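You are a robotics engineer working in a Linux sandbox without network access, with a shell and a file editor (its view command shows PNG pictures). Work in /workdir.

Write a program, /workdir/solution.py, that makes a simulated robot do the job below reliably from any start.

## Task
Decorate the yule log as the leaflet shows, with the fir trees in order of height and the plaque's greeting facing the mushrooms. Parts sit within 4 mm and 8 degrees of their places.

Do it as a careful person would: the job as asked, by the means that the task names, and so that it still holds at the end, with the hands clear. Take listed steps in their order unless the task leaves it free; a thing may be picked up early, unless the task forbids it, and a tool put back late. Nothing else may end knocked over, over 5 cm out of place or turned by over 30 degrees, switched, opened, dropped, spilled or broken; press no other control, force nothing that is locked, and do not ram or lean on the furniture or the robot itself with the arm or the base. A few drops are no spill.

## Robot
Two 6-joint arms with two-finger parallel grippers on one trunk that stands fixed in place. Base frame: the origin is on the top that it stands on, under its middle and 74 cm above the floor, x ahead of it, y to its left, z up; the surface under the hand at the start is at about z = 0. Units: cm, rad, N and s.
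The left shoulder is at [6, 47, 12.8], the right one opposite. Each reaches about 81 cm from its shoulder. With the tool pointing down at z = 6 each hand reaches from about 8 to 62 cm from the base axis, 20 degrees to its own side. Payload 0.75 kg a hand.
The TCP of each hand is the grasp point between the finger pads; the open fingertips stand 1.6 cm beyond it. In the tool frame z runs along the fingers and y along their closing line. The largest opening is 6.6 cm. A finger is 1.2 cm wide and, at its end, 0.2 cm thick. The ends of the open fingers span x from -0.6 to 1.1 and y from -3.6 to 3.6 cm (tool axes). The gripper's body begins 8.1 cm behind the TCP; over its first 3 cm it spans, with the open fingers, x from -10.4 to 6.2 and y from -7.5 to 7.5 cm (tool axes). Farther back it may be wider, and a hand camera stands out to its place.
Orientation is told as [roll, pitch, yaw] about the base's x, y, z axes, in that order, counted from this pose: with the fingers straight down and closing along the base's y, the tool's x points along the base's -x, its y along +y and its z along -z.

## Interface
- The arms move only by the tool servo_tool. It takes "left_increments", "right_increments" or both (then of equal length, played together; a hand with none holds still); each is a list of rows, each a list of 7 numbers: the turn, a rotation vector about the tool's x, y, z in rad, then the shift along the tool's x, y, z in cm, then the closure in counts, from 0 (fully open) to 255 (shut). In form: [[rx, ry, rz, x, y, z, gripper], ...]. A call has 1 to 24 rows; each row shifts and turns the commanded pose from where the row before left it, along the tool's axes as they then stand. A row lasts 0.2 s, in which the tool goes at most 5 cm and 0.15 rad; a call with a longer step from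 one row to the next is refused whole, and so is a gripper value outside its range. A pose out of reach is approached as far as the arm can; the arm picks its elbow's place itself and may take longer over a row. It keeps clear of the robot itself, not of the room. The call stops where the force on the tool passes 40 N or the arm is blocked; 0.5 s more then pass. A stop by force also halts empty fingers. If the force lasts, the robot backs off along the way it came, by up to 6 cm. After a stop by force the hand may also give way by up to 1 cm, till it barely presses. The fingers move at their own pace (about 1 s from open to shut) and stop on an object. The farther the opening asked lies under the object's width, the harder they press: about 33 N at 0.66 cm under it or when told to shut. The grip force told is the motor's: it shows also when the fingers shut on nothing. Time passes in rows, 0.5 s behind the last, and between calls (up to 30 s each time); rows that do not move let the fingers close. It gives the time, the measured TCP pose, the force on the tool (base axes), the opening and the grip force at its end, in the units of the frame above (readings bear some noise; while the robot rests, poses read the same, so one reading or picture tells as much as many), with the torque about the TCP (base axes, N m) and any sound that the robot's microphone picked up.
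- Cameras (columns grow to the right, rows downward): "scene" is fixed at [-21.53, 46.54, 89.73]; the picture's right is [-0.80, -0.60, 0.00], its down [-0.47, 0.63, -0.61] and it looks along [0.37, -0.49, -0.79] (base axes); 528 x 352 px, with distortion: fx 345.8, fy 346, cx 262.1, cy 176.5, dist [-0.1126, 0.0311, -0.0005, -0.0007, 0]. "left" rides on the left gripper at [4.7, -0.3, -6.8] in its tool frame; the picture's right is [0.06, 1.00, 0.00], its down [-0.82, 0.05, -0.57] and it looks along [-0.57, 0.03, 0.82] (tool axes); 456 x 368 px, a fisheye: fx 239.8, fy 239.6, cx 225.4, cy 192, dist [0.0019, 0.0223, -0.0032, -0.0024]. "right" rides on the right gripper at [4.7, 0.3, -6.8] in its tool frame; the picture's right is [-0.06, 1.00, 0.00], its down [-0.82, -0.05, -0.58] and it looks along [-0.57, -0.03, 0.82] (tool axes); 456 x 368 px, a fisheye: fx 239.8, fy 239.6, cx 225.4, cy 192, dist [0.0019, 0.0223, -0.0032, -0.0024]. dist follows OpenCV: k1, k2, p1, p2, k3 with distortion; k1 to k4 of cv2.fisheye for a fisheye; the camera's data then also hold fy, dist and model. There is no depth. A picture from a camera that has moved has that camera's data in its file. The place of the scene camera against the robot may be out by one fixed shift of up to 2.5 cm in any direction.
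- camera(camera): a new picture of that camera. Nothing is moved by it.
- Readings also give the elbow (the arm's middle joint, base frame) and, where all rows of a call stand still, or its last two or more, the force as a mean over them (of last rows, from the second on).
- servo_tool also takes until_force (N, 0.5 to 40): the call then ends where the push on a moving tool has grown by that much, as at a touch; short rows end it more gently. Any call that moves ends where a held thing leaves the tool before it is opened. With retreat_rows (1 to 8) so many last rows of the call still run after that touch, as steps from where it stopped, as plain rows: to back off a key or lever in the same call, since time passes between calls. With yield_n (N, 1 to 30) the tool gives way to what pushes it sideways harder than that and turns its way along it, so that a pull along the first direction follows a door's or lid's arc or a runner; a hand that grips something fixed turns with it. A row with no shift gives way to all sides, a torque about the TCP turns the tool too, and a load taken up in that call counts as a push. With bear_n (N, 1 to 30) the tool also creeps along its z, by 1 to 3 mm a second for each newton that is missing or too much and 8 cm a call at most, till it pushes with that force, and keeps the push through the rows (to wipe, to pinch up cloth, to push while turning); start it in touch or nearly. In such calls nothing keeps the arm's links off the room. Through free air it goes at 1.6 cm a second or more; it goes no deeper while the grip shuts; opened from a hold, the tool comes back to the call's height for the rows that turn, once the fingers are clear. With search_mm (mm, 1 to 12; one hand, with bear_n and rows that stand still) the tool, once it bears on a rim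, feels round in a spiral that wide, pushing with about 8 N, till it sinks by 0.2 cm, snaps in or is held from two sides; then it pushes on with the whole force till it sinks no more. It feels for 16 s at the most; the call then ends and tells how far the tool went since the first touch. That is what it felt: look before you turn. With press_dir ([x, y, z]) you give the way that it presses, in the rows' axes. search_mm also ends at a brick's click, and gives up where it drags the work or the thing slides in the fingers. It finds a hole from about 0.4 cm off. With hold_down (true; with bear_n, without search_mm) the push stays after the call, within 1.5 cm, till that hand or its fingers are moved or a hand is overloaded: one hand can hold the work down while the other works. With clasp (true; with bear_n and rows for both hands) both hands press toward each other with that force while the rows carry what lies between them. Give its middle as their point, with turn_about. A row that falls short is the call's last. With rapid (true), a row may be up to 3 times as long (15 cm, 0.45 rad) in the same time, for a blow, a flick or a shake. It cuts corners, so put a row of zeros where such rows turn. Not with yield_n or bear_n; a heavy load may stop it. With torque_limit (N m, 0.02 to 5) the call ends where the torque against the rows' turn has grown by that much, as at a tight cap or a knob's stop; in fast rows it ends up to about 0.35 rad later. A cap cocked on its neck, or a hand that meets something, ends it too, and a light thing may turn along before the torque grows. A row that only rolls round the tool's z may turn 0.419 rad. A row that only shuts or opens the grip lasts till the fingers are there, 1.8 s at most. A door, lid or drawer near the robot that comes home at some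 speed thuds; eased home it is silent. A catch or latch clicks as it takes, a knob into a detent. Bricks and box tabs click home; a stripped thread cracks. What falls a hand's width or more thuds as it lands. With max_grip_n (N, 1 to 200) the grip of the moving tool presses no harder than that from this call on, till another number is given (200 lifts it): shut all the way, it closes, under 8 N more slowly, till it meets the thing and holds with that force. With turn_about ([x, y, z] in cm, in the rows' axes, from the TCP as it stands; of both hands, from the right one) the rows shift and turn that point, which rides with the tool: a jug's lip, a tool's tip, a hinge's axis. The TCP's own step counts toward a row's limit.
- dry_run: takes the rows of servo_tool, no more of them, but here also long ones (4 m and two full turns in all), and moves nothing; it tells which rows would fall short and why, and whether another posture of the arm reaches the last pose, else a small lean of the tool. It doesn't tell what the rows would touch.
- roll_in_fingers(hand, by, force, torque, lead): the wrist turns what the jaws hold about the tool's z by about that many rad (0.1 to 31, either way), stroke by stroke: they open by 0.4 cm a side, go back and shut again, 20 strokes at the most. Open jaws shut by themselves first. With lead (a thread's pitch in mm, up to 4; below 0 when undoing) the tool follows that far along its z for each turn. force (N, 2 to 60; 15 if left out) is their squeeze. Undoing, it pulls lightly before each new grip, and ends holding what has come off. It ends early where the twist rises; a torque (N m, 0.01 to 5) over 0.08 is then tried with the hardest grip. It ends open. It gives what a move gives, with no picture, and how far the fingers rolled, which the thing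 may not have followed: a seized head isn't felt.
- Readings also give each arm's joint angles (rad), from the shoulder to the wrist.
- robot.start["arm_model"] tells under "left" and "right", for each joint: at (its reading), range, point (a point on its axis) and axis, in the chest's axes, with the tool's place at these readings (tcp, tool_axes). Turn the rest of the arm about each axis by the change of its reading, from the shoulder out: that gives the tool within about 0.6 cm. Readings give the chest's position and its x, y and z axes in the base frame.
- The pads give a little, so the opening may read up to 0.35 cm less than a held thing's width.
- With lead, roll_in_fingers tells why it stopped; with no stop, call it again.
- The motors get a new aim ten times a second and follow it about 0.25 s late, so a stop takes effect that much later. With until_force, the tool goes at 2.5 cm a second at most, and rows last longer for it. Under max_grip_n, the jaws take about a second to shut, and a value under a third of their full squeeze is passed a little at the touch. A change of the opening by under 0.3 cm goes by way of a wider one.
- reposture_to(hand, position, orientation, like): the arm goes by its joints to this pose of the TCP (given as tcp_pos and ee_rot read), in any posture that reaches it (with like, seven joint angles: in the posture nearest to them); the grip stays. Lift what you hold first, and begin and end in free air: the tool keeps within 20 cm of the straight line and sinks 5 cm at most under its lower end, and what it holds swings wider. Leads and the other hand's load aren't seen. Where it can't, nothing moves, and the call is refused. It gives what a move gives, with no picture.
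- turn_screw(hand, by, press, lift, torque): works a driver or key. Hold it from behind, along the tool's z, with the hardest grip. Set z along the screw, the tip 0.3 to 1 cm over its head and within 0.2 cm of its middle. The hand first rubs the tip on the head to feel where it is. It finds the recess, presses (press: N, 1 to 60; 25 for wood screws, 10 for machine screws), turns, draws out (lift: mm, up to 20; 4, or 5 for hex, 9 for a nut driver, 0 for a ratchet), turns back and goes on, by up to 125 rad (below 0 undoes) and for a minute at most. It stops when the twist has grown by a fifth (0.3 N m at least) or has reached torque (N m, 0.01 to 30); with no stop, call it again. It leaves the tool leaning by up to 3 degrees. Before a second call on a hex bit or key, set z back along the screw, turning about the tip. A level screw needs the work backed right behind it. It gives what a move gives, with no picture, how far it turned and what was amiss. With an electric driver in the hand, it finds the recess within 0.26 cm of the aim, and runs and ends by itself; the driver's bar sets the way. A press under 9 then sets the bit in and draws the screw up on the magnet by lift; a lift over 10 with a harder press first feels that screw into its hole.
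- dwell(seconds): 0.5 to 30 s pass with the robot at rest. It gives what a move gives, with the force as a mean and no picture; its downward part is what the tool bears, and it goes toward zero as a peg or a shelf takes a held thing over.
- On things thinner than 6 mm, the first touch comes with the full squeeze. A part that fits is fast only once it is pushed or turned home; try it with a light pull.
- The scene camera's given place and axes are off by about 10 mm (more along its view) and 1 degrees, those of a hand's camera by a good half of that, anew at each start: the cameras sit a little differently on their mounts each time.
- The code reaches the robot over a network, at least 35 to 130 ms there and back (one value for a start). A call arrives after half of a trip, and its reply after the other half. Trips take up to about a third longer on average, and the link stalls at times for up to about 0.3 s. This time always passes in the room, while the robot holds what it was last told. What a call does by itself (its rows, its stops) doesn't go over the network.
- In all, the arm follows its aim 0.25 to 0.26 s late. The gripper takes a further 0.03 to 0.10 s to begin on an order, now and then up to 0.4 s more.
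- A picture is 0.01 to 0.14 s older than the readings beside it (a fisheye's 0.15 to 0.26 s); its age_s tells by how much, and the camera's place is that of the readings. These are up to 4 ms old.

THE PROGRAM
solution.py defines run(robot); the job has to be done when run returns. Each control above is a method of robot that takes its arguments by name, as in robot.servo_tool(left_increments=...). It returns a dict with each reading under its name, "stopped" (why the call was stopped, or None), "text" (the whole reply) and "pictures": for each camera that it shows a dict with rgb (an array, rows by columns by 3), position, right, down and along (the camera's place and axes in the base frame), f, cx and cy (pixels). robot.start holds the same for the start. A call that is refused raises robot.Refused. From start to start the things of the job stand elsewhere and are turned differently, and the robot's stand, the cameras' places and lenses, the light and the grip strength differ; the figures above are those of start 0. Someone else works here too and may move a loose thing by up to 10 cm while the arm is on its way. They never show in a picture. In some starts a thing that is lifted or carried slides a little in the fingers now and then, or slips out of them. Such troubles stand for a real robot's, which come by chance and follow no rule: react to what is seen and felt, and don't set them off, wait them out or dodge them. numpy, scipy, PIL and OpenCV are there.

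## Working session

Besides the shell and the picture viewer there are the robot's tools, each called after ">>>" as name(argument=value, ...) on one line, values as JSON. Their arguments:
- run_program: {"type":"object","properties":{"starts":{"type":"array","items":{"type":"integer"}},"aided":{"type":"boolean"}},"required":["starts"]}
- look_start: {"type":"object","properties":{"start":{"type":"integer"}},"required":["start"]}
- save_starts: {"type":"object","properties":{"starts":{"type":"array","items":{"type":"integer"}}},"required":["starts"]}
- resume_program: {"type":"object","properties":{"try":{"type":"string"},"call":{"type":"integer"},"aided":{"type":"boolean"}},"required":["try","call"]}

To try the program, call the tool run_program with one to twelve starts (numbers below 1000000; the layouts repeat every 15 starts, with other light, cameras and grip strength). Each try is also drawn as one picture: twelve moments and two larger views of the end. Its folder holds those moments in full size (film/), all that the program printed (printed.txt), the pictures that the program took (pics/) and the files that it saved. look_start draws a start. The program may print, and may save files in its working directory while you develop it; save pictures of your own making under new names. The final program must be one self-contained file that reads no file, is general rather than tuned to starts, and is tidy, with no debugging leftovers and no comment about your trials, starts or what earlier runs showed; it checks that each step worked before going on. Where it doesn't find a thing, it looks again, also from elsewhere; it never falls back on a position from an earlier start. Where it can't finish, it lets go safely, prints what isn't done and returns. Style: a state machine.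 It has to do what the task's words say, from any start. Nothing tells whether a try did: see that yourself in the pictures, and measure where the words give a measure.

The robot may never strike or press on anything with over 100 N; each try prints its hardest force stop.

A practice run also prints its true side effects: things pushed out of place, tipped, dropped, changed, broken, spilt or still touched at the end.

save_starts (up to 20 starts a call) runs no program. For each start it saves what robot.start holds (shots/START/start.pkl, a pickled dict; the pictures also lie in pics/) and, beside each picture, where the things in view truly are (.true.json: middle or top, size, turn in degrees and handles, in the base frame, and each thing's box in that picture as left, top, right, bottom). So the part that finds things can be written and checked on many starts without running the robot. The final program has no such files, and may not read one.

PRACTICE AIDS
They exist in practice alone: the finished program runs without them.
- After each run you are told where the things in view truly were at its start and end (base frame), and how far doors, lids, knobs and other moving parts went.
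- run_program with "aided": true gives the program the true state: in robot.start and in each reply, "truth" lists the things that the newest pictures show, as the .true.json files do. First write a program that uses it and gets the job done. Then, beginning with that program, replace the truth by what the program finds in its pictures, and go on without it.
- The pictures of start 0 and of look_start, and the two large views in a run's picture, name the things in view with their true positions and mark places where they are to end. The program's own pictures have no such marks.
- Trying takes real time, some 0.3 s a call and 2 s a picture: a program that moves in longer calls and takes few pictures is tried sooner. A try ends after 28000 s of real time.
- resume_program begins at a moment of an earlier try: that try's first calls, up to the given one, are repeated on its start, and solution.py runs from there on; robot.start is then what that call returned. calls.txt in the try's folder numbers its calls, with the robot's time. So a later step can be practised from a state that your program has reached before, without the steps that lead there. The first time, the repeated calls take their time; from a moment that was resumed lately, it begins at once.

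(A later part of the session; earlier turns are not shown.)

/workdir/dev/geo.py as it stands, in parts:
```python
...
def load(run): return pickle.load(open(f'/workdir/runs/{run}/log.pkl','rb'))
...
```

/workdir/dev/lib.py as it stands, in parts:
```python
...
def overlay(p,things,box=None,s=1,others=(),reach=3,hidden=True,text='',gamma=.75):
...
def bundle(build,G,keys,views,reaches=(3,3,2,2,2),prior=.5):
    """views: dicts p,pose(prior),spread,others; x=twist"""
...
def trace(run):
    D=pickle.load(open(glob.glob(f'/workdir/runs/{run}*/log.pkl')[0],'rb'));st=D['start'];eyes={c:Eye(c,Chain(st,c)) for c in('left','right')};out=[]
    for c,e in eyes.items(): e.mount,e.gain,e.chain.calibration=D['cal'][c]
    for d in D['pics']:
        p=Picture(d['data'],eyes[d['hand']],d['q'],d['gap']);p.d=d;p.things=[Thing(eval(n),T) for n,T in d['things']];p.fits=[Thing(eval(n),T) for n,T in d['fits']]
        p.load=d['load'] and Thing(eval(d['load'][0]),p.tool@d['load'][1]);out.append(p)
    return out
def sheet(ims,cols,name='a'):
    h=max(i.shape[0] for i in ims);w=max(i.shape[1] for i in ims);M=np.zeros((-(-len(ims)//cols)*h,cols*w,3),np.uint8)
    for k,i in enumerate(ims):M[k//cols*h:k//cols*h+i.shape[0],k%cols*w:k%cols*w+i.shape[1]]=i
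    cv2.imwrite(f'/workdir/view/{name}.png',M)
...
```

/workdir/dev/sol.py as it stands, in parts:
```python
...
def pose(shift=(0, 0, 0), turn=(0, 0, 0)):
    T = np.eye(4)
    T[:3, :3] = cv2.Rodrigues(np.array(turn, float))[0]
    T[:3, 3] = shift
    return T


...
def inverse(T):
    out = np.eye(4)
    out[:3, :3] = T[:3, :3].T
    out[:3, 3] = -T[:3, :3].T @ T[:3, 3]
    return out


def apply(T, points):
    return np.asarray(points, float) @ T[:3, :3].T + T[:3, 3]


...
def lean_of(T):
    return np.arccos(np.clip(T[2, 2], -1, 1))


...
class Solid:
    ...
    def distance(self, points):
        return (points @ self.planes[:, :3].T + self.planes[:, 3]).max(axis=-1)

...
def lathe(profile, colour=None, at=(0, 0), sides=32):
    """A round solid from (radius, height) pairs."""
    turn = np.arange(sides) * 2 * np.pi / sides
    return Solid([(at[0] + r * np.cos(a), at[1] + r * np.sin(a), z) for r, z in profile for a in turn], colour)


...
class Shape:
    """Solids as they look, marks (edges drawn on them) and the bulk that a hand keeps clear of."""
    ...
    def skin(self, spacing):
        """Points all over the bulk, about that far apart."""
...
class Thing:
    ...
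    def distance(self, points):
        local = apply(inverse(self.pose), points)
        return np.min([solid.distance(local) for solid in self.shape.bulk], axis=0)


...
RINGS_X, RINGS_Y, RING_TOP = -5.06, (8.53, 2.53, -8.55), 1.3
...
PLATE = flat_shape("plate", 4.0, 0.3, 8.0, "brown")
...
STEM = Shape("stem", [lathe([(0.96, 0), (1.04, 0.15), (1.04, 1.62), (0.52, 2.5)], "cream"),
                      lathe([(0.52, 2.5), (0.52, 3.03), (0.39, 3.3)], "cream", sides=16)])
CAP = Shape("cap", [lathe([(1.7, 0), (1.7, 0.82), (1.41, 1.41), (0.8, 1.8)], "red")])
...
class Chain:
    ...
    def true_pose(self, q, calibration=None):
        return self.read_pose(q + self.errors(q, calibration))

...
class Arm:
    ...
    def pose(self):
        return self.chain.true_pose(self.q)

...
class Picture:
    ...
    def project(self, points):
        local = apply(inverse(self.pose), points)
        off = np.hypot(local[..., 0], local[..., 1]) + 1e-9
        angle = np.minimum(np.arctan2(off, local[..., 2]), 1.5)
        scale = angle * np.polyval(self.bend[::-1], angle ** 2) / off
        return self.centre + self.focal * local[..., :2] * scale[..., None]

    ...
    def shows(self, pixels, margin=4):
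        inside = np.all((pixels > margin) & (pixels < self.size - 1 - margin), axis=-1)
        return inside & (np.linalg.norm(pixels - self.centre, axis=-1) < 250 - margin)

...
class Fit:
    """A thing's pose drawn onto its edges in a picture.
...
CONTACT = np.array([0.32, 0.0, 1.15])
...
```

>>> run_program(starts=[7,5], aided=true)

```text
start 7: the program ran to its end; ended at 126 s after 50 calls; force stops 0; side effects: none; picture: runs/013_start7/film.png
truly, at the start (base frame, cm): chocolate end plate middle [17.7, 37.2, 4.6], turned -93.0 degrees; chocolate end plate middle [17.4, 31.7, 4.6], turned -93.0 degrees; greeting plaque middle [17.1, 26.2, 2.7], turned -3.0 degrees; tall fir tree middle [20.2, -31.2, 4.8], turned 104.0 degrees; medium fir tree middle [21.8, -37.6, 4.3], turned 104.0 degrees; small fir tree middle [18.6, -24.8, 3.9], turned 104.0 degrees; mushroom stem middle [-0.5, 20.9, 1.7], turned 126.0 degrees; mushroom cap middle [4.1, -17.2, 0.9], turned 68.0 degrees; mushroom stem middle [9.0, 27.8, 1.7], turned 121.0 degrees; mushroom cap middle [10.9, -32.7, 0.9], turned 52.0 degrees; mushroom stem middle [9.1, 21.5, 1.7], turned 118.0 degrees; mushroom cap middle [2.4, -34.3, 0.9], turned 88.0 degrees; yule log leaflet middle [36.2, -8.0, 14.5], turned -88.0 degrees; yule log middle [16.5, -2.2, 3.8], turned -90.0 degrees; tree block middle [20.2, -31.2, 1.5], turned -76.0 degrees; chocolate rack middle [17.4, 31.7, 0.9], turned -93.0 degrees
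truly, at the end (base frame, cm): chocolate end plate middle [17.7, 37.2, 4.6], turned -93.0 degrees; chocolate end plate middle [26.7, 25.5, 0.3], turned 172.0 degrees; greeting plaque middle [17.1, 26.2, 2.7], turned -3.0 degrees; tall fir tree middle [20.2, -31.2, 4.8], turned 104.0 degrees; medium fir tree middle [21.8, -37.6, 4.3], turned 104.0 degrees; small fir tree middle [18.6, -24.8, 3.9], turned 104.0 degrees; mushroom stem middle [-0.5, 20.9, 1.7], turned 126.0 degrees; mushroom cap middle [4.1, -17.2, 0.9], turned 68.0 degrees; mushroom stem middle [9.0, 27.8, 1.7], turned 121.0 degrees; mushroom cap middle [10.9, -32.7, 0.9], turned 52.0 degrees; mushroom stem middle [9.1, 21.5, 1.7], turned 118.0 degrees; mushroom cap middle [2.4, -34.3, 0.9], turned 88.0 degrees; chocolate rack middle [17.4, 31.7, 0.9], turned -93.0 degrees; tree block middle [20.2, -31.2, 1.5], turned -76.0 degrees; yule log leaflet middle [36.2, -8.0, 14.5], turned -88.0 degrees; yule log middle [16.5, -2.2, 3.8], turned -90.0 degrees
 {self.name} arm was stopped: {reply['stopped']}")
<run_path>.Trouble: the left arm was stopped: stopped in row 9 (left hand): the held thing left the tool; the commanded pose is now the measured one

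start 5: the program ran to its end; ended at 618 s after 298 calls; force stops 0; side effects: none; picture: runs/013_start5/film.png
truly, at the start (base frame, cm): chocolate end plate middle [16.5, 32.6, 4.6], turned -79.0 degrees; chocolate end plate middle [17.6, 27.2, 4.6], turned -79.0 degrees; greeting plaque middle [18.6, 21.8, 2.7], turned 11.0 degrees; tall fir tree middle [25.0, -34.8, 4.8], turned 68.0 degrees; medium fir tree middle [22.6, -40.9, 4.3], turned 68.0 degrees; small fir tree middle [27.5, -28.7, 3.9], turned 68.0 degrees; mushroom stem middle [2.0, 29.9, 1.7], turned 93.0 degrees; mushroom cap middle [14.7, -22.5, 0.9], turned 128.0 degrees; mushroom stem middle [2.8, 25.3, 1.7], turned 99.0 degrees; mushroom cap middle [7.0, -32.2, 0.9], turned 87.0 degrees; mushroom stem middle [4.0, 17.6, 1.7], turned 94.0 degrees; mushroom cap middle [14.2, -35.0, 0.9], turned 99.0 degrees; yule log leaflet middle [34.6, -1.6, 14.5], turned -89.0 degrees; yule log middle [16.5, -2.2, 3.8], turned -90.0 degrees; tree block middle [25.0, -34.8, 1.5], turned -112.0 degrees; chocolate rack middle [17.6, 27.2, 0.9], turned -79.0 degrees
truly, at the end (base frame, cm): chocolate end plate middle [19.0, -15.1, 4.8], turned -90.0 degrees; chocolate end plate middle [19.0, 10.6, 4.8], turned -90.0 degrees; greeting plaque middle [19.1, -9.5, 8.5], turned -90.0 degrees; tall fir tree middle [19.0, 7.0, 9.4], turned -90.0 degrees; medium fir tree middle [19.1, 1.9, 8.9], turned -90.0 degrees; small fir tree middle [19.1, -2.5, 8.5], turned 165.0 degrees; mushroom stem middle [8.8, 24.4, 1.7], turned 98.0 degrees; mushroom cap middle [14.7, -22.5, 0.9], turned 128.0 degrees; mushroom stem middle [2.8, 25.3, 1.7], turned 99.0 degrees; mushroom cap middle [7.0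, -32.2, 0.9], turned 87.0 degrees; mushroom stem middle [4.0, 17.6, 1.7], turned 94.0 degrees; mushroom cap middle [14.2, -35.0, 0.9], turned 99.0 degrees; chocolate rack middle [17.6, 27.2, 0.9], turned -79.0 degrees; tree block middle [24.9, -35.0, 1.5], turned -112.0 degrees; yule log middle [16.5, -2.2, 3.8], turned -90.0 degrees; yule log leaflet middle [34.6, -1.6, 14.5], turned -89.0 degrees
 line 1595, in fetch
    return _fetch(self)
  File "solution.py", line 1412, in fetch
    raise Trouble(f"the {part.shape.kind} is not where it was")
<run_path>.Trouble: the stem is not where it was
```

```bash
cd /workdir && cut -c1-170 runs/013_start7/trace.txt | head -30; tail -4 runs/013_start7/calls.txt | cut -c1-300; grep -E '^==|onlog|fit (plate|plaque|tree)|!!' runs/013_start5/trace.txt | sed -n '/== align/,$p' | sed -E 's/tcp \[[^]]*\]//; s/believed \[[^]]*\]//; s/cpu.*//' | cut -c1-130 | grep -A60 'align right\|align left' | head -64
```

```text
== survey  cpu 0 t 0
== choose  cpu 22 t 73.5
== fetch right end plate cpu 24 t 73.5
  move right 7 by [ 6.42 -5.8   1.96] miss mm [-1.35 -0.3  -0.  ] deg 0.5
  move left 17 by [  8.42   2.83 -10.5 ] miss mm [-1.2  -0.08  0.45] deg 0.8
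  pic 16 left tcp [20.26 31.72 13.27] gap 2.79 believed [16.74 31.88  4.6 ] truth plate [17.4, 31.7, 4.6] yaw -93.0 tilt 0
    fit plate 58/63 mm [ 3.72  0.13 -1.04] deg [0.   0.1  0.16]
  move left 2 by [-0.24 -0.01 -3.2 ] miss mm [ 2.02 -0.99  0.82] deg 0.4
  move left 1 by [-0.2   0.1  -0.08] miss mm [ 1.32 -0.7   0.43] deg 0.3
  move left 1 by [-0.13  0.07 -0.04] miss mm [ 0.82 -0.4   0.24] deg 0.2
  pic 17 left tcp [20.06 31.71 10.14] gap 2.79 believed [16.36 31.88  4.5 ] truth plate [17.4, 31.7, 4.6] yaw -93.0 tilt 0
    fit plate 74/78 mm [-0.25 -0.07  0.89] deg [ 0.09 -0.06  0.06]
  move left 1 by [-0.01  0.01 -1.49] miss mm [-0.12 -0.15  0.47] deg 0.2
  pic 18 left tcp [20.   31.76  8.74] gap 0.48 believed [16.35 31.93  4.62] truth plate [17.4, 31.7, 4.6] yaw -93.0 tilt 0
    fit plate 53/59 mm [ 0.1  -0.06  0.15] deg [-0.28  0.14  0.26]
    fit plate 53/58 mm [ 0.13 -0.05  0.67] deg [-0.24  1.63  0.17]
  move left 4 by [0.   0.   2.45] miss mm [-0.93  0.56 -0.96] deg 0.1
== hand_over right end plate cpu 25 t 122.7
  !! stopped in row 9 (left hand): the held thing left the tool; the commanded pose is now the measured one ['stopped in row 9 (left hand): the held thing left the tool; 
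  move left 20 by [  0.93 -33.65   8.04] miss mm [-15.41 281.95  40.13] deg 36.6
Traceback (most recent call last):
  File "solution.py", line 1578, in run
    state = state()
  File "solution.py", line 1433, in hand_over
    self.travel(giver, self.moves[0].target @ inverse(giver.load.pose))
    ~~~~~~~~~~~^^^^^^^^^^^^^^^^^^^^^^^^^^^^^^^^^^^^^^^^^^^^^^^^^^^^^^^^
  File "solution.py", line 1260, in travel
    hand.follow(path)
    ~~~~~~~~~~~^^^^^^
  File "solution.py", line 1562, in _follow2
47 120.0 s servo_tool
48 120.2 s camera
49 122.7 s servo_tool
50 125.6 s servo_tool
== align right end plate 
  pic 23 right  gap 0.51  truth plate [18.9, -16.3, 7.9] yaw -90.0 tilt 7 onlog [  2.4 -14.1   7.9]
    fit plate 74/100 mm [-0.04 -0.03 -0.01] deg [-0.01  0.04  0.07]
    fit plate 78/99 mm [-0.5  -0.01 -0.19] deg [0.   0.49 0.08]
    => onlog [  2.49 -14.12   7.76] lean 6.5
== insert right end plate 
  pic 24 right  gap 0.51  truth plate [18.8, -15.1, 7.3] yaw -90.0 tilt 7 onlog [  2.3 -12.9   7.3]
    fit plate 61/97 mm [-0.03  0.07 -0.03] deg [0.05 0.04 0.05]
    fit plate 70/98 mm [-0.39  0.09 -0.28] deg [0.14 0.44 0.03]
    => onlog [  2.33 -12.95   7.18] lean 6.1
== release right end plate 
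  pic 25 right  gap 1.6  truth plate [19.0, -15.1, 4.8] yaw -90.0 tilt 0 onlog [  2.5 -12.9   4.8]
    fit plate 58/89 mm [ 0.23  0.39 -1.31] deg [ 0.19  0.1  -0.41]
== choose right end plate 
== fetch left end plate 
    fit plate 85/86 mm [-0.68 -1.1  -1.69] deg [ 0.02 -0.02 -0.19]
    fit plate 96/98 mm [0.75 0.44 0.22] deg [ 0.   -0.15 -0.01]
    fit plate 77/79 mm [-1.22 -0.01  0.52] deg [-0.39 -0.09  0.18]
    fit plate 76/78 mm [-1.95  0.01  1.66] deg [-0.37 -0.41  0.19]
== align left end plate 
  pic 29 left  gap 0.49  truth plate [18.6, 11.4, 8.2] yaw -90.0 tilt 7 onlog [ 2.1 13.6  8.2]
    fit plate 76/92 mm [ 0.03 -0.08  0.03] deg [ 0.11  0.05 -0.29]
    fit plate 81/93 mm [ 0.39 -0.07 -0.53] deg [ 0.2   0.4  -0.39]
    => onlog [ 2.26 13.76  8.14] lean 6.5
== insert left end plate 
  pic 30 left  gap 0.49  truth plate [18.7, 10.6, 7.2] yaw -90.0 tilt 7 onlog [ 2.2 12.8  7.2]
    fit plate 56/92 mm [-0.01  0.02 -0.03] deg [-0.01  0.01 -0.1 ]
    fit plate 58/94 mm [ 0.68 -0.01 -1.17] deg [-0.09  0.35 -0.13]
    => onlog [ 2.25 12.86  7.13] lean 6.9
== release left end plate 
  pic 31 left  gap 1.57  truth plate [19.0, 10.6, 4.8] yaw -90.0 tilt 0 onlog [ 2.5 12.8  4.8]
    fit plate 54/89 mm [-0.24 -0.25 -1.16] deg [ 0.14 -0.19 -0.14]
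== choose left end plate 
== fetch tall fir tree 
    fit tree 68/80 mm [-0.42 -0.84 -0.19] deg [-0.13 -0.05 -0.04]
    fit tree 95/108 mm [0.06 0.   0.37] deg [-0.29 -0.02  0.  ]
    fit tree 67/104 mm [ 0.89  0.11 -0.63] deg [ 0.41 -0.11 -0.27]
    fit tree 65/104 mm [ 0.83  0.1  -0.59] deg [ 0.39 -0.45 -0.26]
== align tall fir tree 
  pic 35 right  gap 3.9  truth tree [19.4, 7.0, 13.2] yaw -90.0 tilt 1 onlog [ 2.9  9.2 13.2]
    fit tree 92/140 mm [0.1  0.06 0.02] deg [-0.02  0.01  0.01]
    fit tree 94/143 mm [ 0.49  0.08 -0.26] deg [-0.13  2.06  0.08]
    => onlog [ 2.84  9.37 13.18] lean 0.6
== insert tall fir tree 
  pic 36 right  gap 3.9  truth tree [18.9, 6.9, 12.3] yaw -90.0 tilt 0 onlog [ 2.4  9.1 12.3]
    fit tree 90/140 mm [-0.01  0.02  0.01] deg [-0.02  0.01  0.02]
    fit tree 91/143 mm [ 0.37 -0.   -0.21] deg [-0.08  2.11  0.06]
    => onlog [ 2.36  9.32 12.22] lean 0.2
== release tall fir tree 
  pic 37 right  gap 5.12  truth tree [19.0, 7.0, 9.4] yaw -90.0 tilt 0 onlog [2.5 9.2 9.4]
    fit tree 87/96 mm [0.27 0.71 1.31] deg [-0.04 -0.72 -0.88]
== choose tall fir tree 
== fetch medium fir tree 
    fit tree 70/75 mm [-0.8   1.35  0.25] deg [-0.14 -0.04 -0.02]
    fit tree 98/104 mm [ 0.29 -0.01  0.17] deg [-0.21 -0.02 -0.09]
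    fit tree 82/104 mm [ 0.89  0.02 -0.92] deg [ 0.35 -0.24 -0.2 ]
    fit tree 81/103 mm [ 0.66  0.05 -0.71] deg [ 0.28 -1.89 -0.17]
== align medium fir tree 
  pic 41 right  gap 3.27  truth tree [19.0, 1.7, 12.6] yaw -89.0 tilt 1 onlog [ 2.5  3.9 12.6]
    fit tree 65/97 mm [-0.01  0.19  0.05] deg [ 0.15  0.01 -0.1 ]
    fit tree 62/94 mm [0.11 0.21 0.4 ] deg [ 0.15  1.51 -0.09]
    => onlog [ 2.45  3.98 12.51] lean 0.8
== insert medium fir tree 
  pic 42 right  gap 3.27  truth tree [18.9, 1.9, 12.0] yaw -89.0 tilt 0 onlog [ 2.4  4.1 12. ]
```

View /workdir/runs/013_start7/film.png

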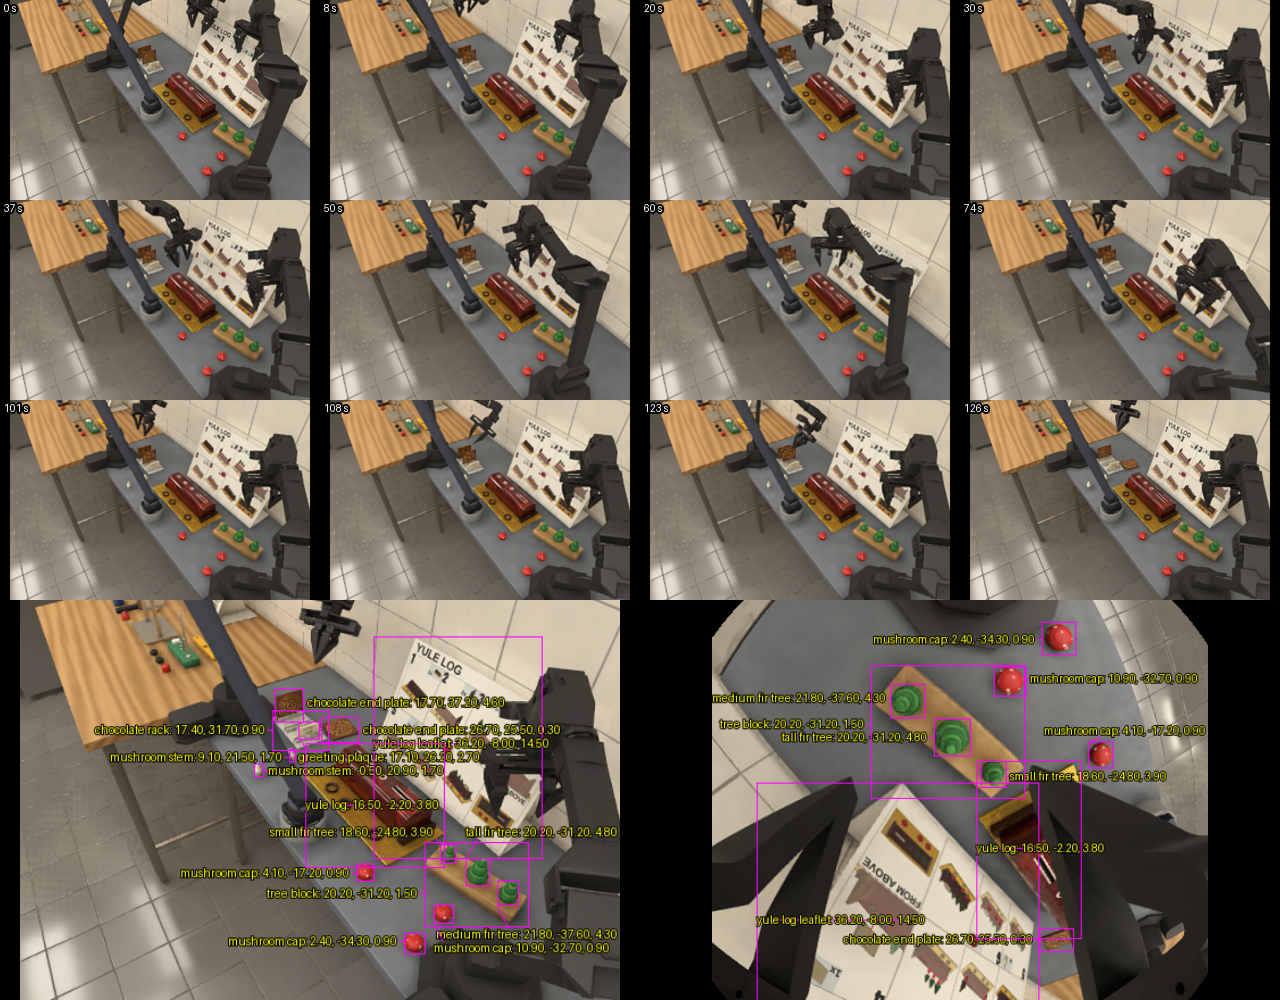

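```bash
cd /workdir/dev && sed -n '/hand_over/,$p' ../runs/013_start7/trace.txt | grep '!!' | cut -c100-500; python - <<'E'
from lib import *
D=pickle.load(open('../runs/013_start7/log.pkl','rb'));P=trace('013_start7');p=P[-1];ch=p.eye.chain
name,q0,path,q1=D['moves'][-1][:4];ld=inverse(p.tool)@p.fits[0].pose;sk=PLATE.skin(.5)
obs=[t for t in p.things if np.linalg.norm(t.pose[:3,3]-p.fits[0].pose[:3,3])>1]
for q in [q0,*path[:11],q1]:
    T=ch.true_pose(q);X=apply(T@ld,sk);d=[(t.distance(X).min(),t.shape.kind) for t in obs]
    print(T[:3,3],apply(T@ld,[0,0,4]),round(np.degrees(lean_of(T@ld))),'%.1f %s'%min(d))
E
```

```text
ured one ['stopped in row 9 (left hand): the held thing left the tool; the commanded pose is now the measured one']
[19.9  31.81 11.09] [16.26 31.98  6.95] 0 4.5 stem
[20.18 30.58 12.91] [16.78 30.5   8.55] 4 3.2 plaque
[20.3  29.42 14.88] [17.15 29.1  10.36] 7 1.7 plaque
[20.26 28.38 16.99] [17.35 27.8  12.34] 9 3.0 plaque
[20.04 27.45 19.23] [17.35 26.61 14.48] 11 5.0 plaque
[19.62 26.65 21.57] [17.15 25.54 16.77] 12 7.2 plaque
[19. 26. 24.] [16.72 24.62 19.17] 13 9.6 plaque
[19. 26. 24.] [16.72 24.62 19.17] 13 9.6 plaque
[19.71 23.75 23.67] [17.5  22.2  18.86] 13 9.3 plaque
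[20.33 21.44 23.35] [18.17 19.73 18.57] 12 7.3 log
[20.83 19.1  23.02] [18.73 17.22 18.28] 12 6.1 log
[21.24 16.73 22.69] [19.17 14.69 18.  ] 11 5.8 log
[19.29 26.36 23.15] [16.94 25.09 18.32] 13 8.7 plaque
```

>>> run_program(starts=[7,22], aided=true)

```text
start 7: the program ran to its end; ended at 212 s after 95 calls; force stops 0; side effects: none; picture: runs/014_start7/film.png
truly, at the start (base frame, cm): chocolate end plate middle [17.7, 37.2, 4.6], turned -93.0 degrees; chocolate end plate middle [17.4, 31.7, 4.6], turned -93.0 degrees; greeting plaque middle [17.1, 26.2, 2.7], turned -3.0 degrees; tall fir tree middle [20.2, -31.2, 4.8], turned 104.0 degrees; medium fir tree middle [21.8, -37.6, 4.3], turned 104.0 degrees; small fir tree middle [18.6, -24.8, 3.9], turned 104.0 degrees; mushroom stem middle [-0.5, 20.9, 1.7], turned 126.0 degrees; mushroom cap middle [4.1, -17.2, 0.9], turned 68.0 degrees; mushroom stem middle [9.0, 27.8, 1.7], turned 121.0 degrees; mushroom cap middle [10.9, -32.7, 0.9], turned 52.0 degrees; mushroom stem middle [9.1, 21.5, 1.7], turned 118.0 degrees; mushroom cap middle [2.4, -34.3, 0.9], turned 88.0 degrees; yule log leaflet middle [36.2, -8.0, 14.5], turned -88.0 degrees; yule log middle [16.5, -2.2, 3.8], turned -90.0 degrees; tree block middle [20.2, -31.2, 1.5], turned -76.0 degrees; chocolate rack middle [17.4, 31.7, 0.9], turned -93.0 degrees
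truly, at the end (base frame, cm): chocolate end plate middle [19.0, 37.1, 4.6], turned -93.0 degrees; chocolate end plate middle [19.0, -15.1, 4.8], turned -90.0 degrees; greeting plaque middle [17.1, 26.2, 2.7], turned -3.0 degrees; tall fir tree middle [20.2, -31.2, 4.8], turned 104.0 degrees; medium fir tree middle [21.8, -37.6, 4.3], turned 104.0 degrees; small fir tree middle [18.6, -24.8, 3.9], turned 104.0 degrees; mushroom stem middle [-0.5, 20.9, 1.7], turned 126.0 degrees; mushroom cap middle [4.1, -17.2, 0.9], turned 68.0 degrees; mushroom stem middle [9.0, 27.8, 1.7], turned 121.0 degrees; mushroom cap middle [10.9, -32.7, 0.9], turned 52.0 degrees; mushroom stem middle [9.1, 21.5, 1.7], turned 118.0 degrees; mushroom cap middle [2.4, -34.3, 0.9], turned 88.0 degrees; chocolate rack middle [17.4, 31.7, 0.9], turned -93.0 degrees; tree block middle [20.2, -31.2, 1.5], turned -76.0 degrees; yule log leaflet middle [36.2, -8.0, 14.5], turned -88.0 degrees; yule log middle [16.5, -2.2, 3.8], turned -90.0 degrees
 {self.name} arm was stopped: {reply['stopped']}")
<run_path>.Trouble: the left arm was stopped: stopped in row 9 (left hand): the held thing left the tool; the commanded pose is now the measured one

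start 22: the program ran to its end; ended at 842 s after 413 calls; force stops 0; side effects: none; picture: runs/014_start22/film.png
truly, at the start (base frame, cm): chocolate end plate middle [17.7, 37.2, 4.6], turned -93.0 degrees; chocolate end plate middle [17.4, 31.7, 4.6], turned -93.0 degrees; greeting plaque middle [17.1, 26.2, 2.7], turned -3.0 degrees; tall fir tree middle [20.2, -31.2, 4.8], turned 104.0 degrees; medium fir tree middle [21.8, -37.6, 4.3], turned 104.0 degrees; small fir tree middle [18.6, -24.8, 3.9], turned 104.0 degrees; mushroom stem middle [-0.5, 20.9, 1.7], turned 126.0 degrees; mushroom cap middle [4.1, -17.2, 0.9], turned 68.0 degrees; mushroom stem middle [9.0, 27.8, 1.7], turned 121.0 degrees; mushroom cap middle [10.9, -32.7, 0.9], turned 52.0 degrees; mushroom stem middle [9.1, 21.5, 1.7], turned 118.0 degrees; yule log leaflet middle [36.2, -8.0, 14.5], turned -88.0 degrees; yule log middle [16.5, -2.2, 3.8], turned -90.0 degrees; tree block middle [20.2, -31.2, 1.5], turned -76.0 degrees; chocolate rack middle [17.4, 31.7, 0.9], turned -93.0 degrees
truly, at the end (base frame, cm): chocolate end plate middle [19.1, 10.6, 4.8], turned 90.0 degrees; chocolate end plate middle [19.2, -15.1, 4.8], turned -90.0 degrees; greeting plaque middle [19.1, -9.5, 8.5], turned -90.0 degrees; tall fir tree middle [19.1, 7.0, 9.4], turned -90.0 degrees; medium fir tree middle [19.1, 2.0, 8.9], turned 60.0 degrees; small fir tree middle [19.1, -2.5, 8.5], turned 180.0 degrees; mushroom stem middle [11.3, 0.2, 2.5], turned -115.0 degrees; mushroom cap middle [4.1, -17.2, 0.9], turned 68.0 degrees; mushroom stem middle [11.5, -10.8, 2.5], turned -149.0 degrees; mushroom cap middle [10.9, -32.7, 0.9], turned 52.0 degrees; mushroom stem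 middle [11.5, 6.2, 2.5], turned -91.0 degrees; mushroom cap middle [2.4, -34.3, 0.9], turned 88.0 degrees; tree block middle [20.1, -31.3, 1.5], turned -77.0 degrees; chocolate rack middle [17.4, 31.6, 0.9], turned -93.0 degrees; yule log middle [16.5, -2.3, 3.8], turned -90.0 degrees; yule log leaflet middle [36.2, -8.0, 14.5], turned -88.0 degrees
(self, path, *a, **k)
         ~~~~~~~^^^^^^^^^^^^^^^^^^^^^
  File "solution.py", line 489, in follow
    raise Trouble(f"the {self.name} arm fell short")
<run_path>.Trouble: the right arm fell short
```

```bash
cd /workdir && sed -n '/== fetch left/,$p' runs/014_start7/trace.txt | cut -c1-150 | head -24; tail -3 runs/014_start7/calls.txt; echo; tail -32 runs/014_start22/trace.txt | cut -c1-150 | head -24
```

```text
== fetch left end plate cpu 29 t 187.9
  move right 10 by [  2.8  -19.04  12.37] miss mm [-1.41  0.72 -0.69] deg 1.4
  move left 12 by [  1.97   3.26 -12.54] miss mm [ 0.56 -0.53  0.02] deg 0.6
  pic 26 left tcp [19.93 37.25 13.46] gap 2.79 believed [16.83 37.37  4.6 ] truth plate [17.7, 37.2, 4.6] yaw -93.0 tilt 0
    fit plate 57/67 mm [ 3.97 -0.73 -0.01] deg [ 0.    0.03 -0.77]
  move left 2 by [-0.16  0.06 -3.04] miss mm [ 1.33 -0.17  0.27] deg 0.3
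  move left 1 by [-0.13  0.02 -0.03] miss mm [-0.16  0.24  0.45] deg 0.2
  pic 27 left tcp [19.73 37.39 10.51] gap 2.79 believed [16.68 37.46  4.6 ] truth plate [17.7, 37.2, 4.6] yaw -93.0 tilt 0
    fit plate 76/77 mm [ 1.4   0.17 -1.32] deg [-0.12  0.05  0.24]
  move left 1 by [-0.09 -0.08 -1.71] miss mm [ 0.04 -0.7   0.22] deg 0.3
  pic 28 left tcp [19.61 37.29  8.83] gap 0.49 believed [16.51 37.45  4.48] truth plate [17.7, 37.2, 4.6] yaw -93.0 tilt 0
    fit plate 48/53 mm [ 0.21 -0.11 -0.26] deg [ 0.04 -0.4  -0.01]
    fit plate 47/52 mm [-0.16 -0.07  0.2 ] deg [ 0.03 -0.86  0.09]
  !! stopped in row 9 (left hand): the held thing left the tool; the commanded pose is now the measured one ['stopped in row 9 (left hand): the held t
  move left 4 by [ 0.   -0.    2.45] miss mm [ 0.09 -0.11 -0.69] deg 0.4
Traceback (most recent call last):
  File "solution.py", line 1578, in run
    state = state()
  File "solution.py", line 1595, in fetch
    return _fetch(self)
  File "solution.py", line 1417, in fetch
    hand.go(shifted(hand.pose, (kind.depth + 1.2) * UP), step=0.7)
    ~~~~~~~^^^^^^^^^^^^^^^^^^^^^^^^^^^^^^^^^^^^^^^^^^^^^^^^^^^^^^^
  File "solution.py", line 496, in go
93 209.3 s servo_tool
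94 209.4 s camera
95 212.1 s servo_tool

  !! None ['right hand out of reach, approached as far as the arm can: row 5 (row 5: joint 6 at its end (1 is at the shoulder); short by 0.2 cm and 0.
  !! None ["right hand out of reach, approached as far as the arm can: row 7 (row 7: the arm would meet the robot's body; short by 0.1 cm and 0.087 ra
  move right 13 by [-0.34 -0.68 -1.05] miss mm [3.82 8.46 9.66] deg 135.6
  !! None ['right hand out of reach, approached as far as the arm can: row 5 (row 5: joint 6 at its end (1 is at the shoulder); short by 0.1 cm and 0.
  !! None ["right hand out of reach, approached as far as the arm can: row 6 (row 6: the arm would meet the robot's body; short by 0.0 cm and 0.07 rad
  move right 13 by [-0.38 -0.85 -0.97] miss mm [3.12 7.67 9.86] deg 138.3
  pic 91 right tcp [  2.49 -33.12   4.3 ] gap 5.61 believed [  2.28 -34.4    0.92] truth cap [2.4, -34.3, 0.9] yaw 88.0 tilt 0
    fit cap 55/55 mm [-1.07  1.04 -0.52] deg [ 0.01 -0.01  0.07]
  !! None ['right hand out of reach, approached as far as the arm can: row 5 (row 5: joint 6 at its end (1 is at the shoulder); short by 0.1 cm and 0.
  !! None ["right hand out of reach, approached as far as the arm can: row 6 (row 6: the arm would meet the robot's body; short by 0.1 cm and 0.087 ra
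  move right 13 by [-0.44 -0.82 -2.51] miss mm [ 3.77  8.6  22.3 ] deg 141.1
Traceback (most recent call last):
  File "solution.py", line 1578, in run
    state = state()
  File "solution.py", line 1595, in fetch
    return _fetch(self)
  File "solution.py", line 1414, in fetch
    hand.settle(shifted(part.pose @ move.grip, height * UP))
    ~~~~~~~~~~~^^^^^^^^^^^^^^^^^^^^^^^^^^^^^^^^^^^^^^^^^^^^^
  File "solution.py", line 504, in settle
    self.go(goal, step=2.0)
    ~~~~~~~^^^^^^^^^^^^^^^^
  File "solution.py", line 496, in go
    self.follow(path, free)
```

```bash
cd /workdir/dev && python - <<'E'
from lib import *
ims=[]
for run,n in(('013_start7',18),('014_start7',18),('014_start7',28),('012_start7',28)):
    p=trace(run)[n];ims.append(overlay(p,p.fits[:1],(170,0,280,290),2,text=f'{run} {n}'));print(run,n,p.gap,apply(inverse(p.fits[0].pose)@p.tool,CONTACT),np.degrees(np.arccos(-p.tool[2,2])).round())
sheet(ims,4)
E
cat ../runs/014_start7/printed.txt | tail -5; grep -c . ../runs/*/trace.txt; grep -h "gap" ../runs/014_start7/trace.txt | cut -c1-60 | head -12
```

```text
013_start7 18 0.48 [-2.9  -0.    7.21] 55.0
014_start7 18 0.49 [-2.93  0.01  7.25] 55.0
014_start7 28 0.49 [-2.88  0.01  7.16] 25.0
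012_start7 28 0.49 [-2.93  0.01  7.17] 25.0
 {self.name} arm was stopped: {reply['stopped']}")
<run_path>.Trouble: the left arm was stopped: stopped in row 9 (left hand): the held thing left the tool; the commanded pose is now the measured one

../runs/009_start7/trace.txt:180
../runs/012_start5/trace.txt:182
../runs/012_start7/trace.txt:319
../runs/013_start5/trace.txt:361
../runs/013_start7/trace.txt:38
../runs/014_start22/trace.txt:538
../runs/014_start7/trace.txt:102
  pic 16 left tcp [20.08 31.76 13.26] gap 2.78 believed [16.
  pic 17 left tcp [20.09 31.78 10.29] gap 2.78 believed [16.
  pic 18 left tcp [20.02 31.83  8.79] gap 0.49 believed [16.
  pic 19 left tcp [20.88 -1.58 19.11] gap 0.49 believed [19.
  pic 20 right tcp [ 16.21 -10.06  22.98] gap 2.79 believed 
  pic 21 right tcp [17.05 -8.35 20.53] gap 2.79 believed [16
  pic 22 right tcp [17.53 -7.7  19.26] gap 0.5 believed [19.
  pic 23 right tcp [ 14.7  -15.96  11.74] gap 0.5 believed [
  pic 24 right tcp [ 14.42 -14.97  11.2 ] gap 0.5 believed [
  pic 25 right tcp [ 15.2  -14.96  13.63] gap 1.58 believed 
  pic 26 left tcp [19.93 37.25 13.46] gap 2.79 believed [16.
  pic 27 left tcp [19.73 37.39 10.51] gap 2.79 believed [16.
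```

View /workdir/view/a.png

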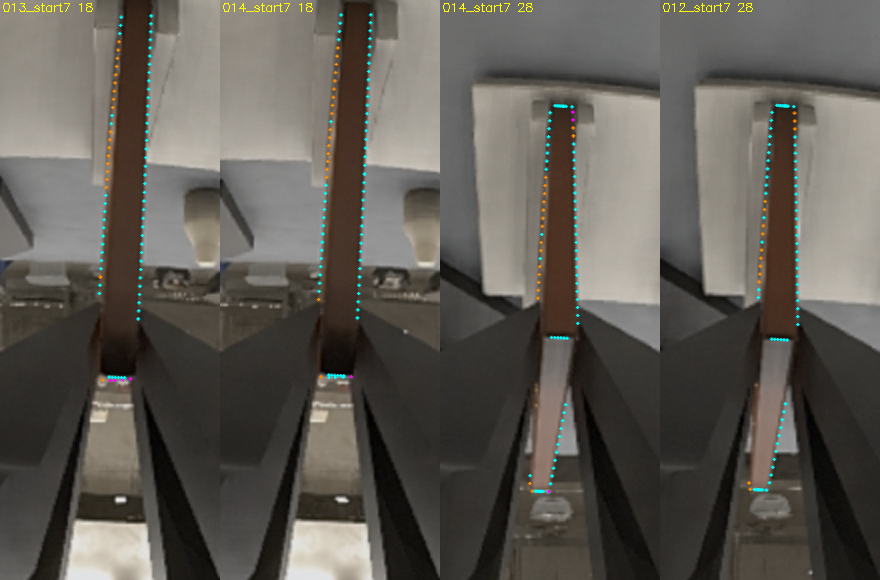

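```bash
cd /workdir
sed -n '/== fetch .* cap/,$p' runs/014_start22/trace.txt | cut -c1-210 | head -18; grep -E '^== (al|ins|rel)|onlog' runs/014_start22/trace.txt | sed -n '/plaque/,$p' | sed -E 's/tcp \[[^]]*\]//; s/believed \[[^]]*\]//; s/cpu.*//; s/truth [a-z]* \[[^]]*\]//' | cut -c1-100 | grep -v '== align' | head -40; cd dev; python -c "
from lib import *
p=trace('014_start22');print(p[-1].eye.chain.limits.T);[print(x.q) for x in p[-5:]]"
```

```text
== fetch right cap cpu 81 t 781.5
  move left 15 by [ 6.55 44.87 17.5 ] miss mm [-1.39  0.57  1.56] deg 1.0
  move right 9 by [-15.47   0.15 -20.21] miss mm [ 0.3   1.15 -3.11] deg 0.7
  pic 88 right tcp [  2.06 -33.78   5.42] gap 6.57 believed [  2.26 -34.51   0.9 ] truth cap [2.4, -34.3, 0.9] yaw 88.0 tilt 0
  !! None ["right hand out of reach, approached as far as the arm can: row 6 (row 6: the arm would meet the robot's body; short by 0.5 cm and 0.035 rad)"]
  move right 15 by [ 0.4  -0.39  0.51] miss mm [1.99 6.39 3.56] deg 2.2
  pic 89 right tcp [  2.6  -33.75   6.28] gap 6.57 believed [  2.26 -34.51   0.9 ] truth cap [2.4, -34.3, 0.9] yaw 88.0 tilt 0
  !! None ["right hand out of reach, approached as far as the arm can: row 3 (row 3: the arm would meet the robot's body; short by 0.6 cm and 0.087 rad)"]
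  move right 26 by [-0.97 -0.52 -1.5 ] miss mm [ 7.7  17.04 12.31] deg 16.9
  !! None ["right hand out of reach, approached as far as the arm can: row 2 (row 2: the arm would meet the robot's body; short by 0.2 cm and 0.07 rad)"]
  move right 14 by [-0.23 -1.27  0.36] miss mm [ 1.35  8.72 -5.95] deg 119.4
  pic 90 right tcp [  2.31 -33.09   5.78] gap 5.58 believed [  2.26 -34.51   0.9 ] truth cap [2.4, -34.3, 0.9] yaw 88.0 tilt 0
    fit cap 55/57 mm [ 0.99 -0.46  0.16] deg [ 0.03 -0.    0.04]
  !! None ['right hand out of reach, approached as far as the arm can: row 7 (row 7: joint 6 at its end (1 is at the shoulder); short by 0.1 cm and 0.105 rad)']
  !! None ["right hand out of reach, approached as far as the arm can: row 8 (row 8: the arm would meet the robot's body; short by 0.1 cm and 0.087 rad)"]
  move right 13 by [-0.19 -0.72 -2.44] miss mm [ 3.73  6.34 13.36] deg 127.3
  !! None ['right hand out of reach, approached as far as the arm can: row 6 (row 6: joint 6 at its end (1 is at the shoulder); short by 0.2 cm and 0.105 rad)']
  !! None ["right hand out of reach, approached as far as the arm can: row 7 (row 7: the arm would meet the robot's body; short by 0.1 cm and 0.087 rad)"]
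  pic 58 left  gap 0.4   yaw -90.0 tilt 11 onlog [ 2.4 -7.5 11.8]
    => onlog [ 2.31 -7.53 11.77] lean 11.1
== insert plaque 
  pic 59 left  gap 0.4   yaw -90.0 tilt 9 onlog [ 2.7 -7.1 10.8]
    => onlog [ 2.66 -7.2  10.74] lean 9.1
== release plaque 
  pic 60 left  gap 1.5   yaw -90.0 tilt 0 onlog [ 2.6 -7.2  8.5]
  pic 69 left  gap 1.95   yaw -114.0 tilt 1 onlog [-4.9  2.5  4.8]
    => onlog [-5.02  2.48  4.73] lean 1.1
== insert middle stem 
  pic 70 left  gap 1.95   yaw -114.0 tilt 0 onlog [-4.9  2.5  4. ]
    => onlog [-5.03  2.51  3.86] lean 0.3
  pic 71 left  gap 1.95   yaw -114.0 tilt 6 onlog [-5.1  2.5  2.9]
== insert middle stem 
  pic 72 left  gap 1.95   yaw -114.0 tilt 6 onlog [-5.   2.6  3.6]
    => onlog [-5.08  2.58  3.38] lean 4.2
  pic 73 left  gap 1.95   yaw -114.0 tilt 4 onlog [-5.   2.3  3. ]
== insert middle stem 
  pic 74 left  gap 1.95   yaw -114.0 tilt 4 onlog [-5.   2.6  3.8]
    => onlog [-4.98  2.57  3.56] lean 1.8
== release middle stem 
  pic 75 left  gap 3.03   yaw -115.0 tilt 0 onlog [-5.2  2.5  2.5]
  pic 79 left  gap 1.95   yaw -92.0 tilt 6 onlog [-5.2  8.7  4.6]
    => onlog [-5.4   8.7   4.58] lean 5.8
== insert left stem 
  pic 80 left  gap 1.95   yaw -92.0 tilt 1 onlog [-4.8  8.6  3.4]
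    => onlog [-5.    8.57  3.35] lean 0.5
== release left stem 
  pic 81 left  gap 3.13   yaw -91.0 tilt 0 onlog [-5.   8.5  2.5]
  pic 85 left  gap 1.96   yaw -150.0 tilt 0 onlog [-4.4 -8.6  4.8]
    => onlog [-4.53 -8.61  4.54] lean 0.4
== insert right stem 
  pic 86 left  gap 1.96   yaw -149.0 tilt 1 onlog [-4.9 -8.3  3.3]
    => onlog [-4.96 -8.41  3.15] lean 0.6
== release right stem 
  pic 87 left  gap 3.04   yaw -149.0 tilt 0 onlog [-5.  -8.5  2.5]
[[-3.05 -1.82  0.03 -3.05 -1.83 -3.05]
 [ 3.05  1.22  3.11  3.05  2.2   3.05]]
[ 1.51  0.93  0.55 -0.08  1.59  1.26]
[ 1.83 -0.27  2.53  0.01  1.21  0.11]
[ 1.48 -0.14  2.47  0.23  1.36 -2.77]
[ 2.26  0.1   2.37 -0.32  1.49  2.52]
[ 1.96 -0.22  2.54 -0.12  1.15  2.59]
```

```bash
cd /workdir/dev && grep -rh "commanded pose" ../runs/00*/printed.txt | cut -c1-260 | sort | uniq | head -3; python - <<'E'
from lib import *
P=trace('014_start22');ims=[]
for n in (61,62,63,64,65,67,68,70,75,88,89,91):
    p=P[n];sh=STEM if n<88 else CAP
    t=p.load or min([t for t in p.things if t.shape is sh],key=lambda t:np.linalg.norm(t.pose[:2,3]-p.tool[:2,3]))
    f=Fit(p,t,(.3,.3,.2,.01,.01,.01),(10,6,4,3,2));t=Thing(sh,f.pose)
    ims.append(overlay(p,[t],(t.middle,35,45),3,text=f'{n}'))
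sheet(ims,6)
E
```

```text
(no output)
```

View /workdir/view/a.png

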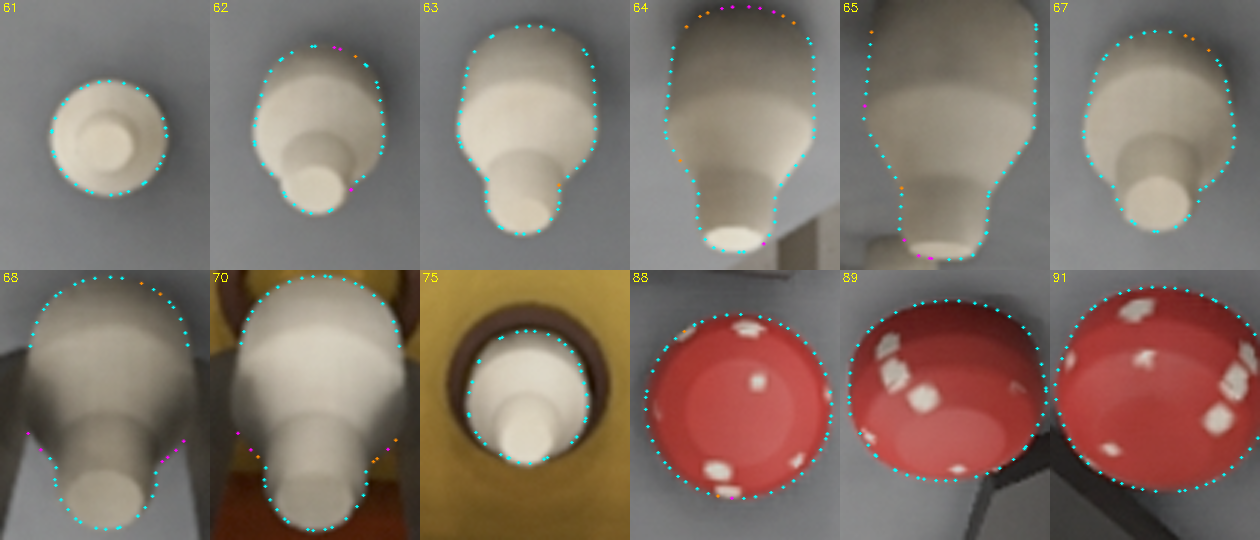

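```bash
cd /workdir/dev && cat > b3.py <<'E'
from lib import *
P=trace('014_start22')
def stem(G): return Shape('stem',[lathe([(G['r']-G['b'],0),(G['r'],G['bh']),(G['r'],G['z1']),(G['n'],G['z2'])],'cream'),lathe([(G['n'],G['z2']),(G['n'],G['h']-G['th']),(G['n']-G['t'],G['h'])],'cream',sides=24)])
def cap(G): return Shape('cap',[lathe([(G['r']-G['b'],0),(G['r'],.1),(G['r'],G['z1']),(G['r2'],G['z2']),(G['r3'],G['h'])],'red')])
for build,G,keys,ns,sh in((stem,dict(r=1.04,b=.08,bh=.15,z1=1.62,z2=2.5,n=.52,h=3.3,th=.15,t=.06),['b','z1','z2','n','h','t'],(61,62,63,64,65,66,67,68,69,70,76,77,78,79,80,82,83,84,85,86),STEM),(cap,dict(r=1.7,b=.03,z1=.82,r2=1.41,z2=1.41,r3=.8,h=1.8),['b','z1','r2','r3','h'],(88,89,90,91),CAP)):
    V=[]
    for n in ns:
        p=P[n];t=p.load or min([t for t in p.things if t.shape is sh],key=lambda t:np.linalg.norm(t.pose[:2,3]-p.tool[:2,3]))
        V.append(dict(p=p,n=n,pose=Fit(p,t,(.3,.3,.2,.003,.003,.003),(10,6,4,3,2)).pose,spread=np.array([.2,.2,.2,.007,.007,.001])))
    bundle(build,G,keys,V,reaches=(3,2,2,2),prior=.1)
    print(np.array([v['x'][:3] for v in V]).mean(0))
ims=[]
for n in(69,70,79,80,85,86):
    p=P[n];lg=p.fits[-1];c=apply(lg.pose,(RINGS_X,RINGS_Y[1 if n<75 else 0 if n<82 else 2],1.))
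    ims.append(overlay(p,[lg],(c,35,40),3,text=str(n),others=[p.load]))
for n in(69,70,79,80,85,86):
    p=P[n];lg=p.fits[-1];c=p.project(apply(lg.pose,[(RINGS_X,y,1.) for y in RINGS_Y]));k=[i for i in range(3) if p.shows(c[i],30) and i!=(1 if n<75 else 0 if n<82 else 2)]
    if k: ims.append(overlay(p,[lg],(apply(lg.pose,(RINGS_X,RINGS_Y[k[0]],1.)),35,40),3,text=str(n),others=[p.load]))
sheet(ims,6)
E
python b3.py
```

```text
med 0.213 b=0.114(0.029) z1=1.629(0.013) z2=2.541(0.009) n=0.507(0.005) h=3.269(0.007) t=0.086(0.008)
[-0.01  0.    0.01]
med 0.156 b=0.030(0.015) z1=0.887(0.046) r2=1.440(0.016) r3=0.804(0.088) h=1.799(0.052)
[ 0.01  0.01 -0.04]
```

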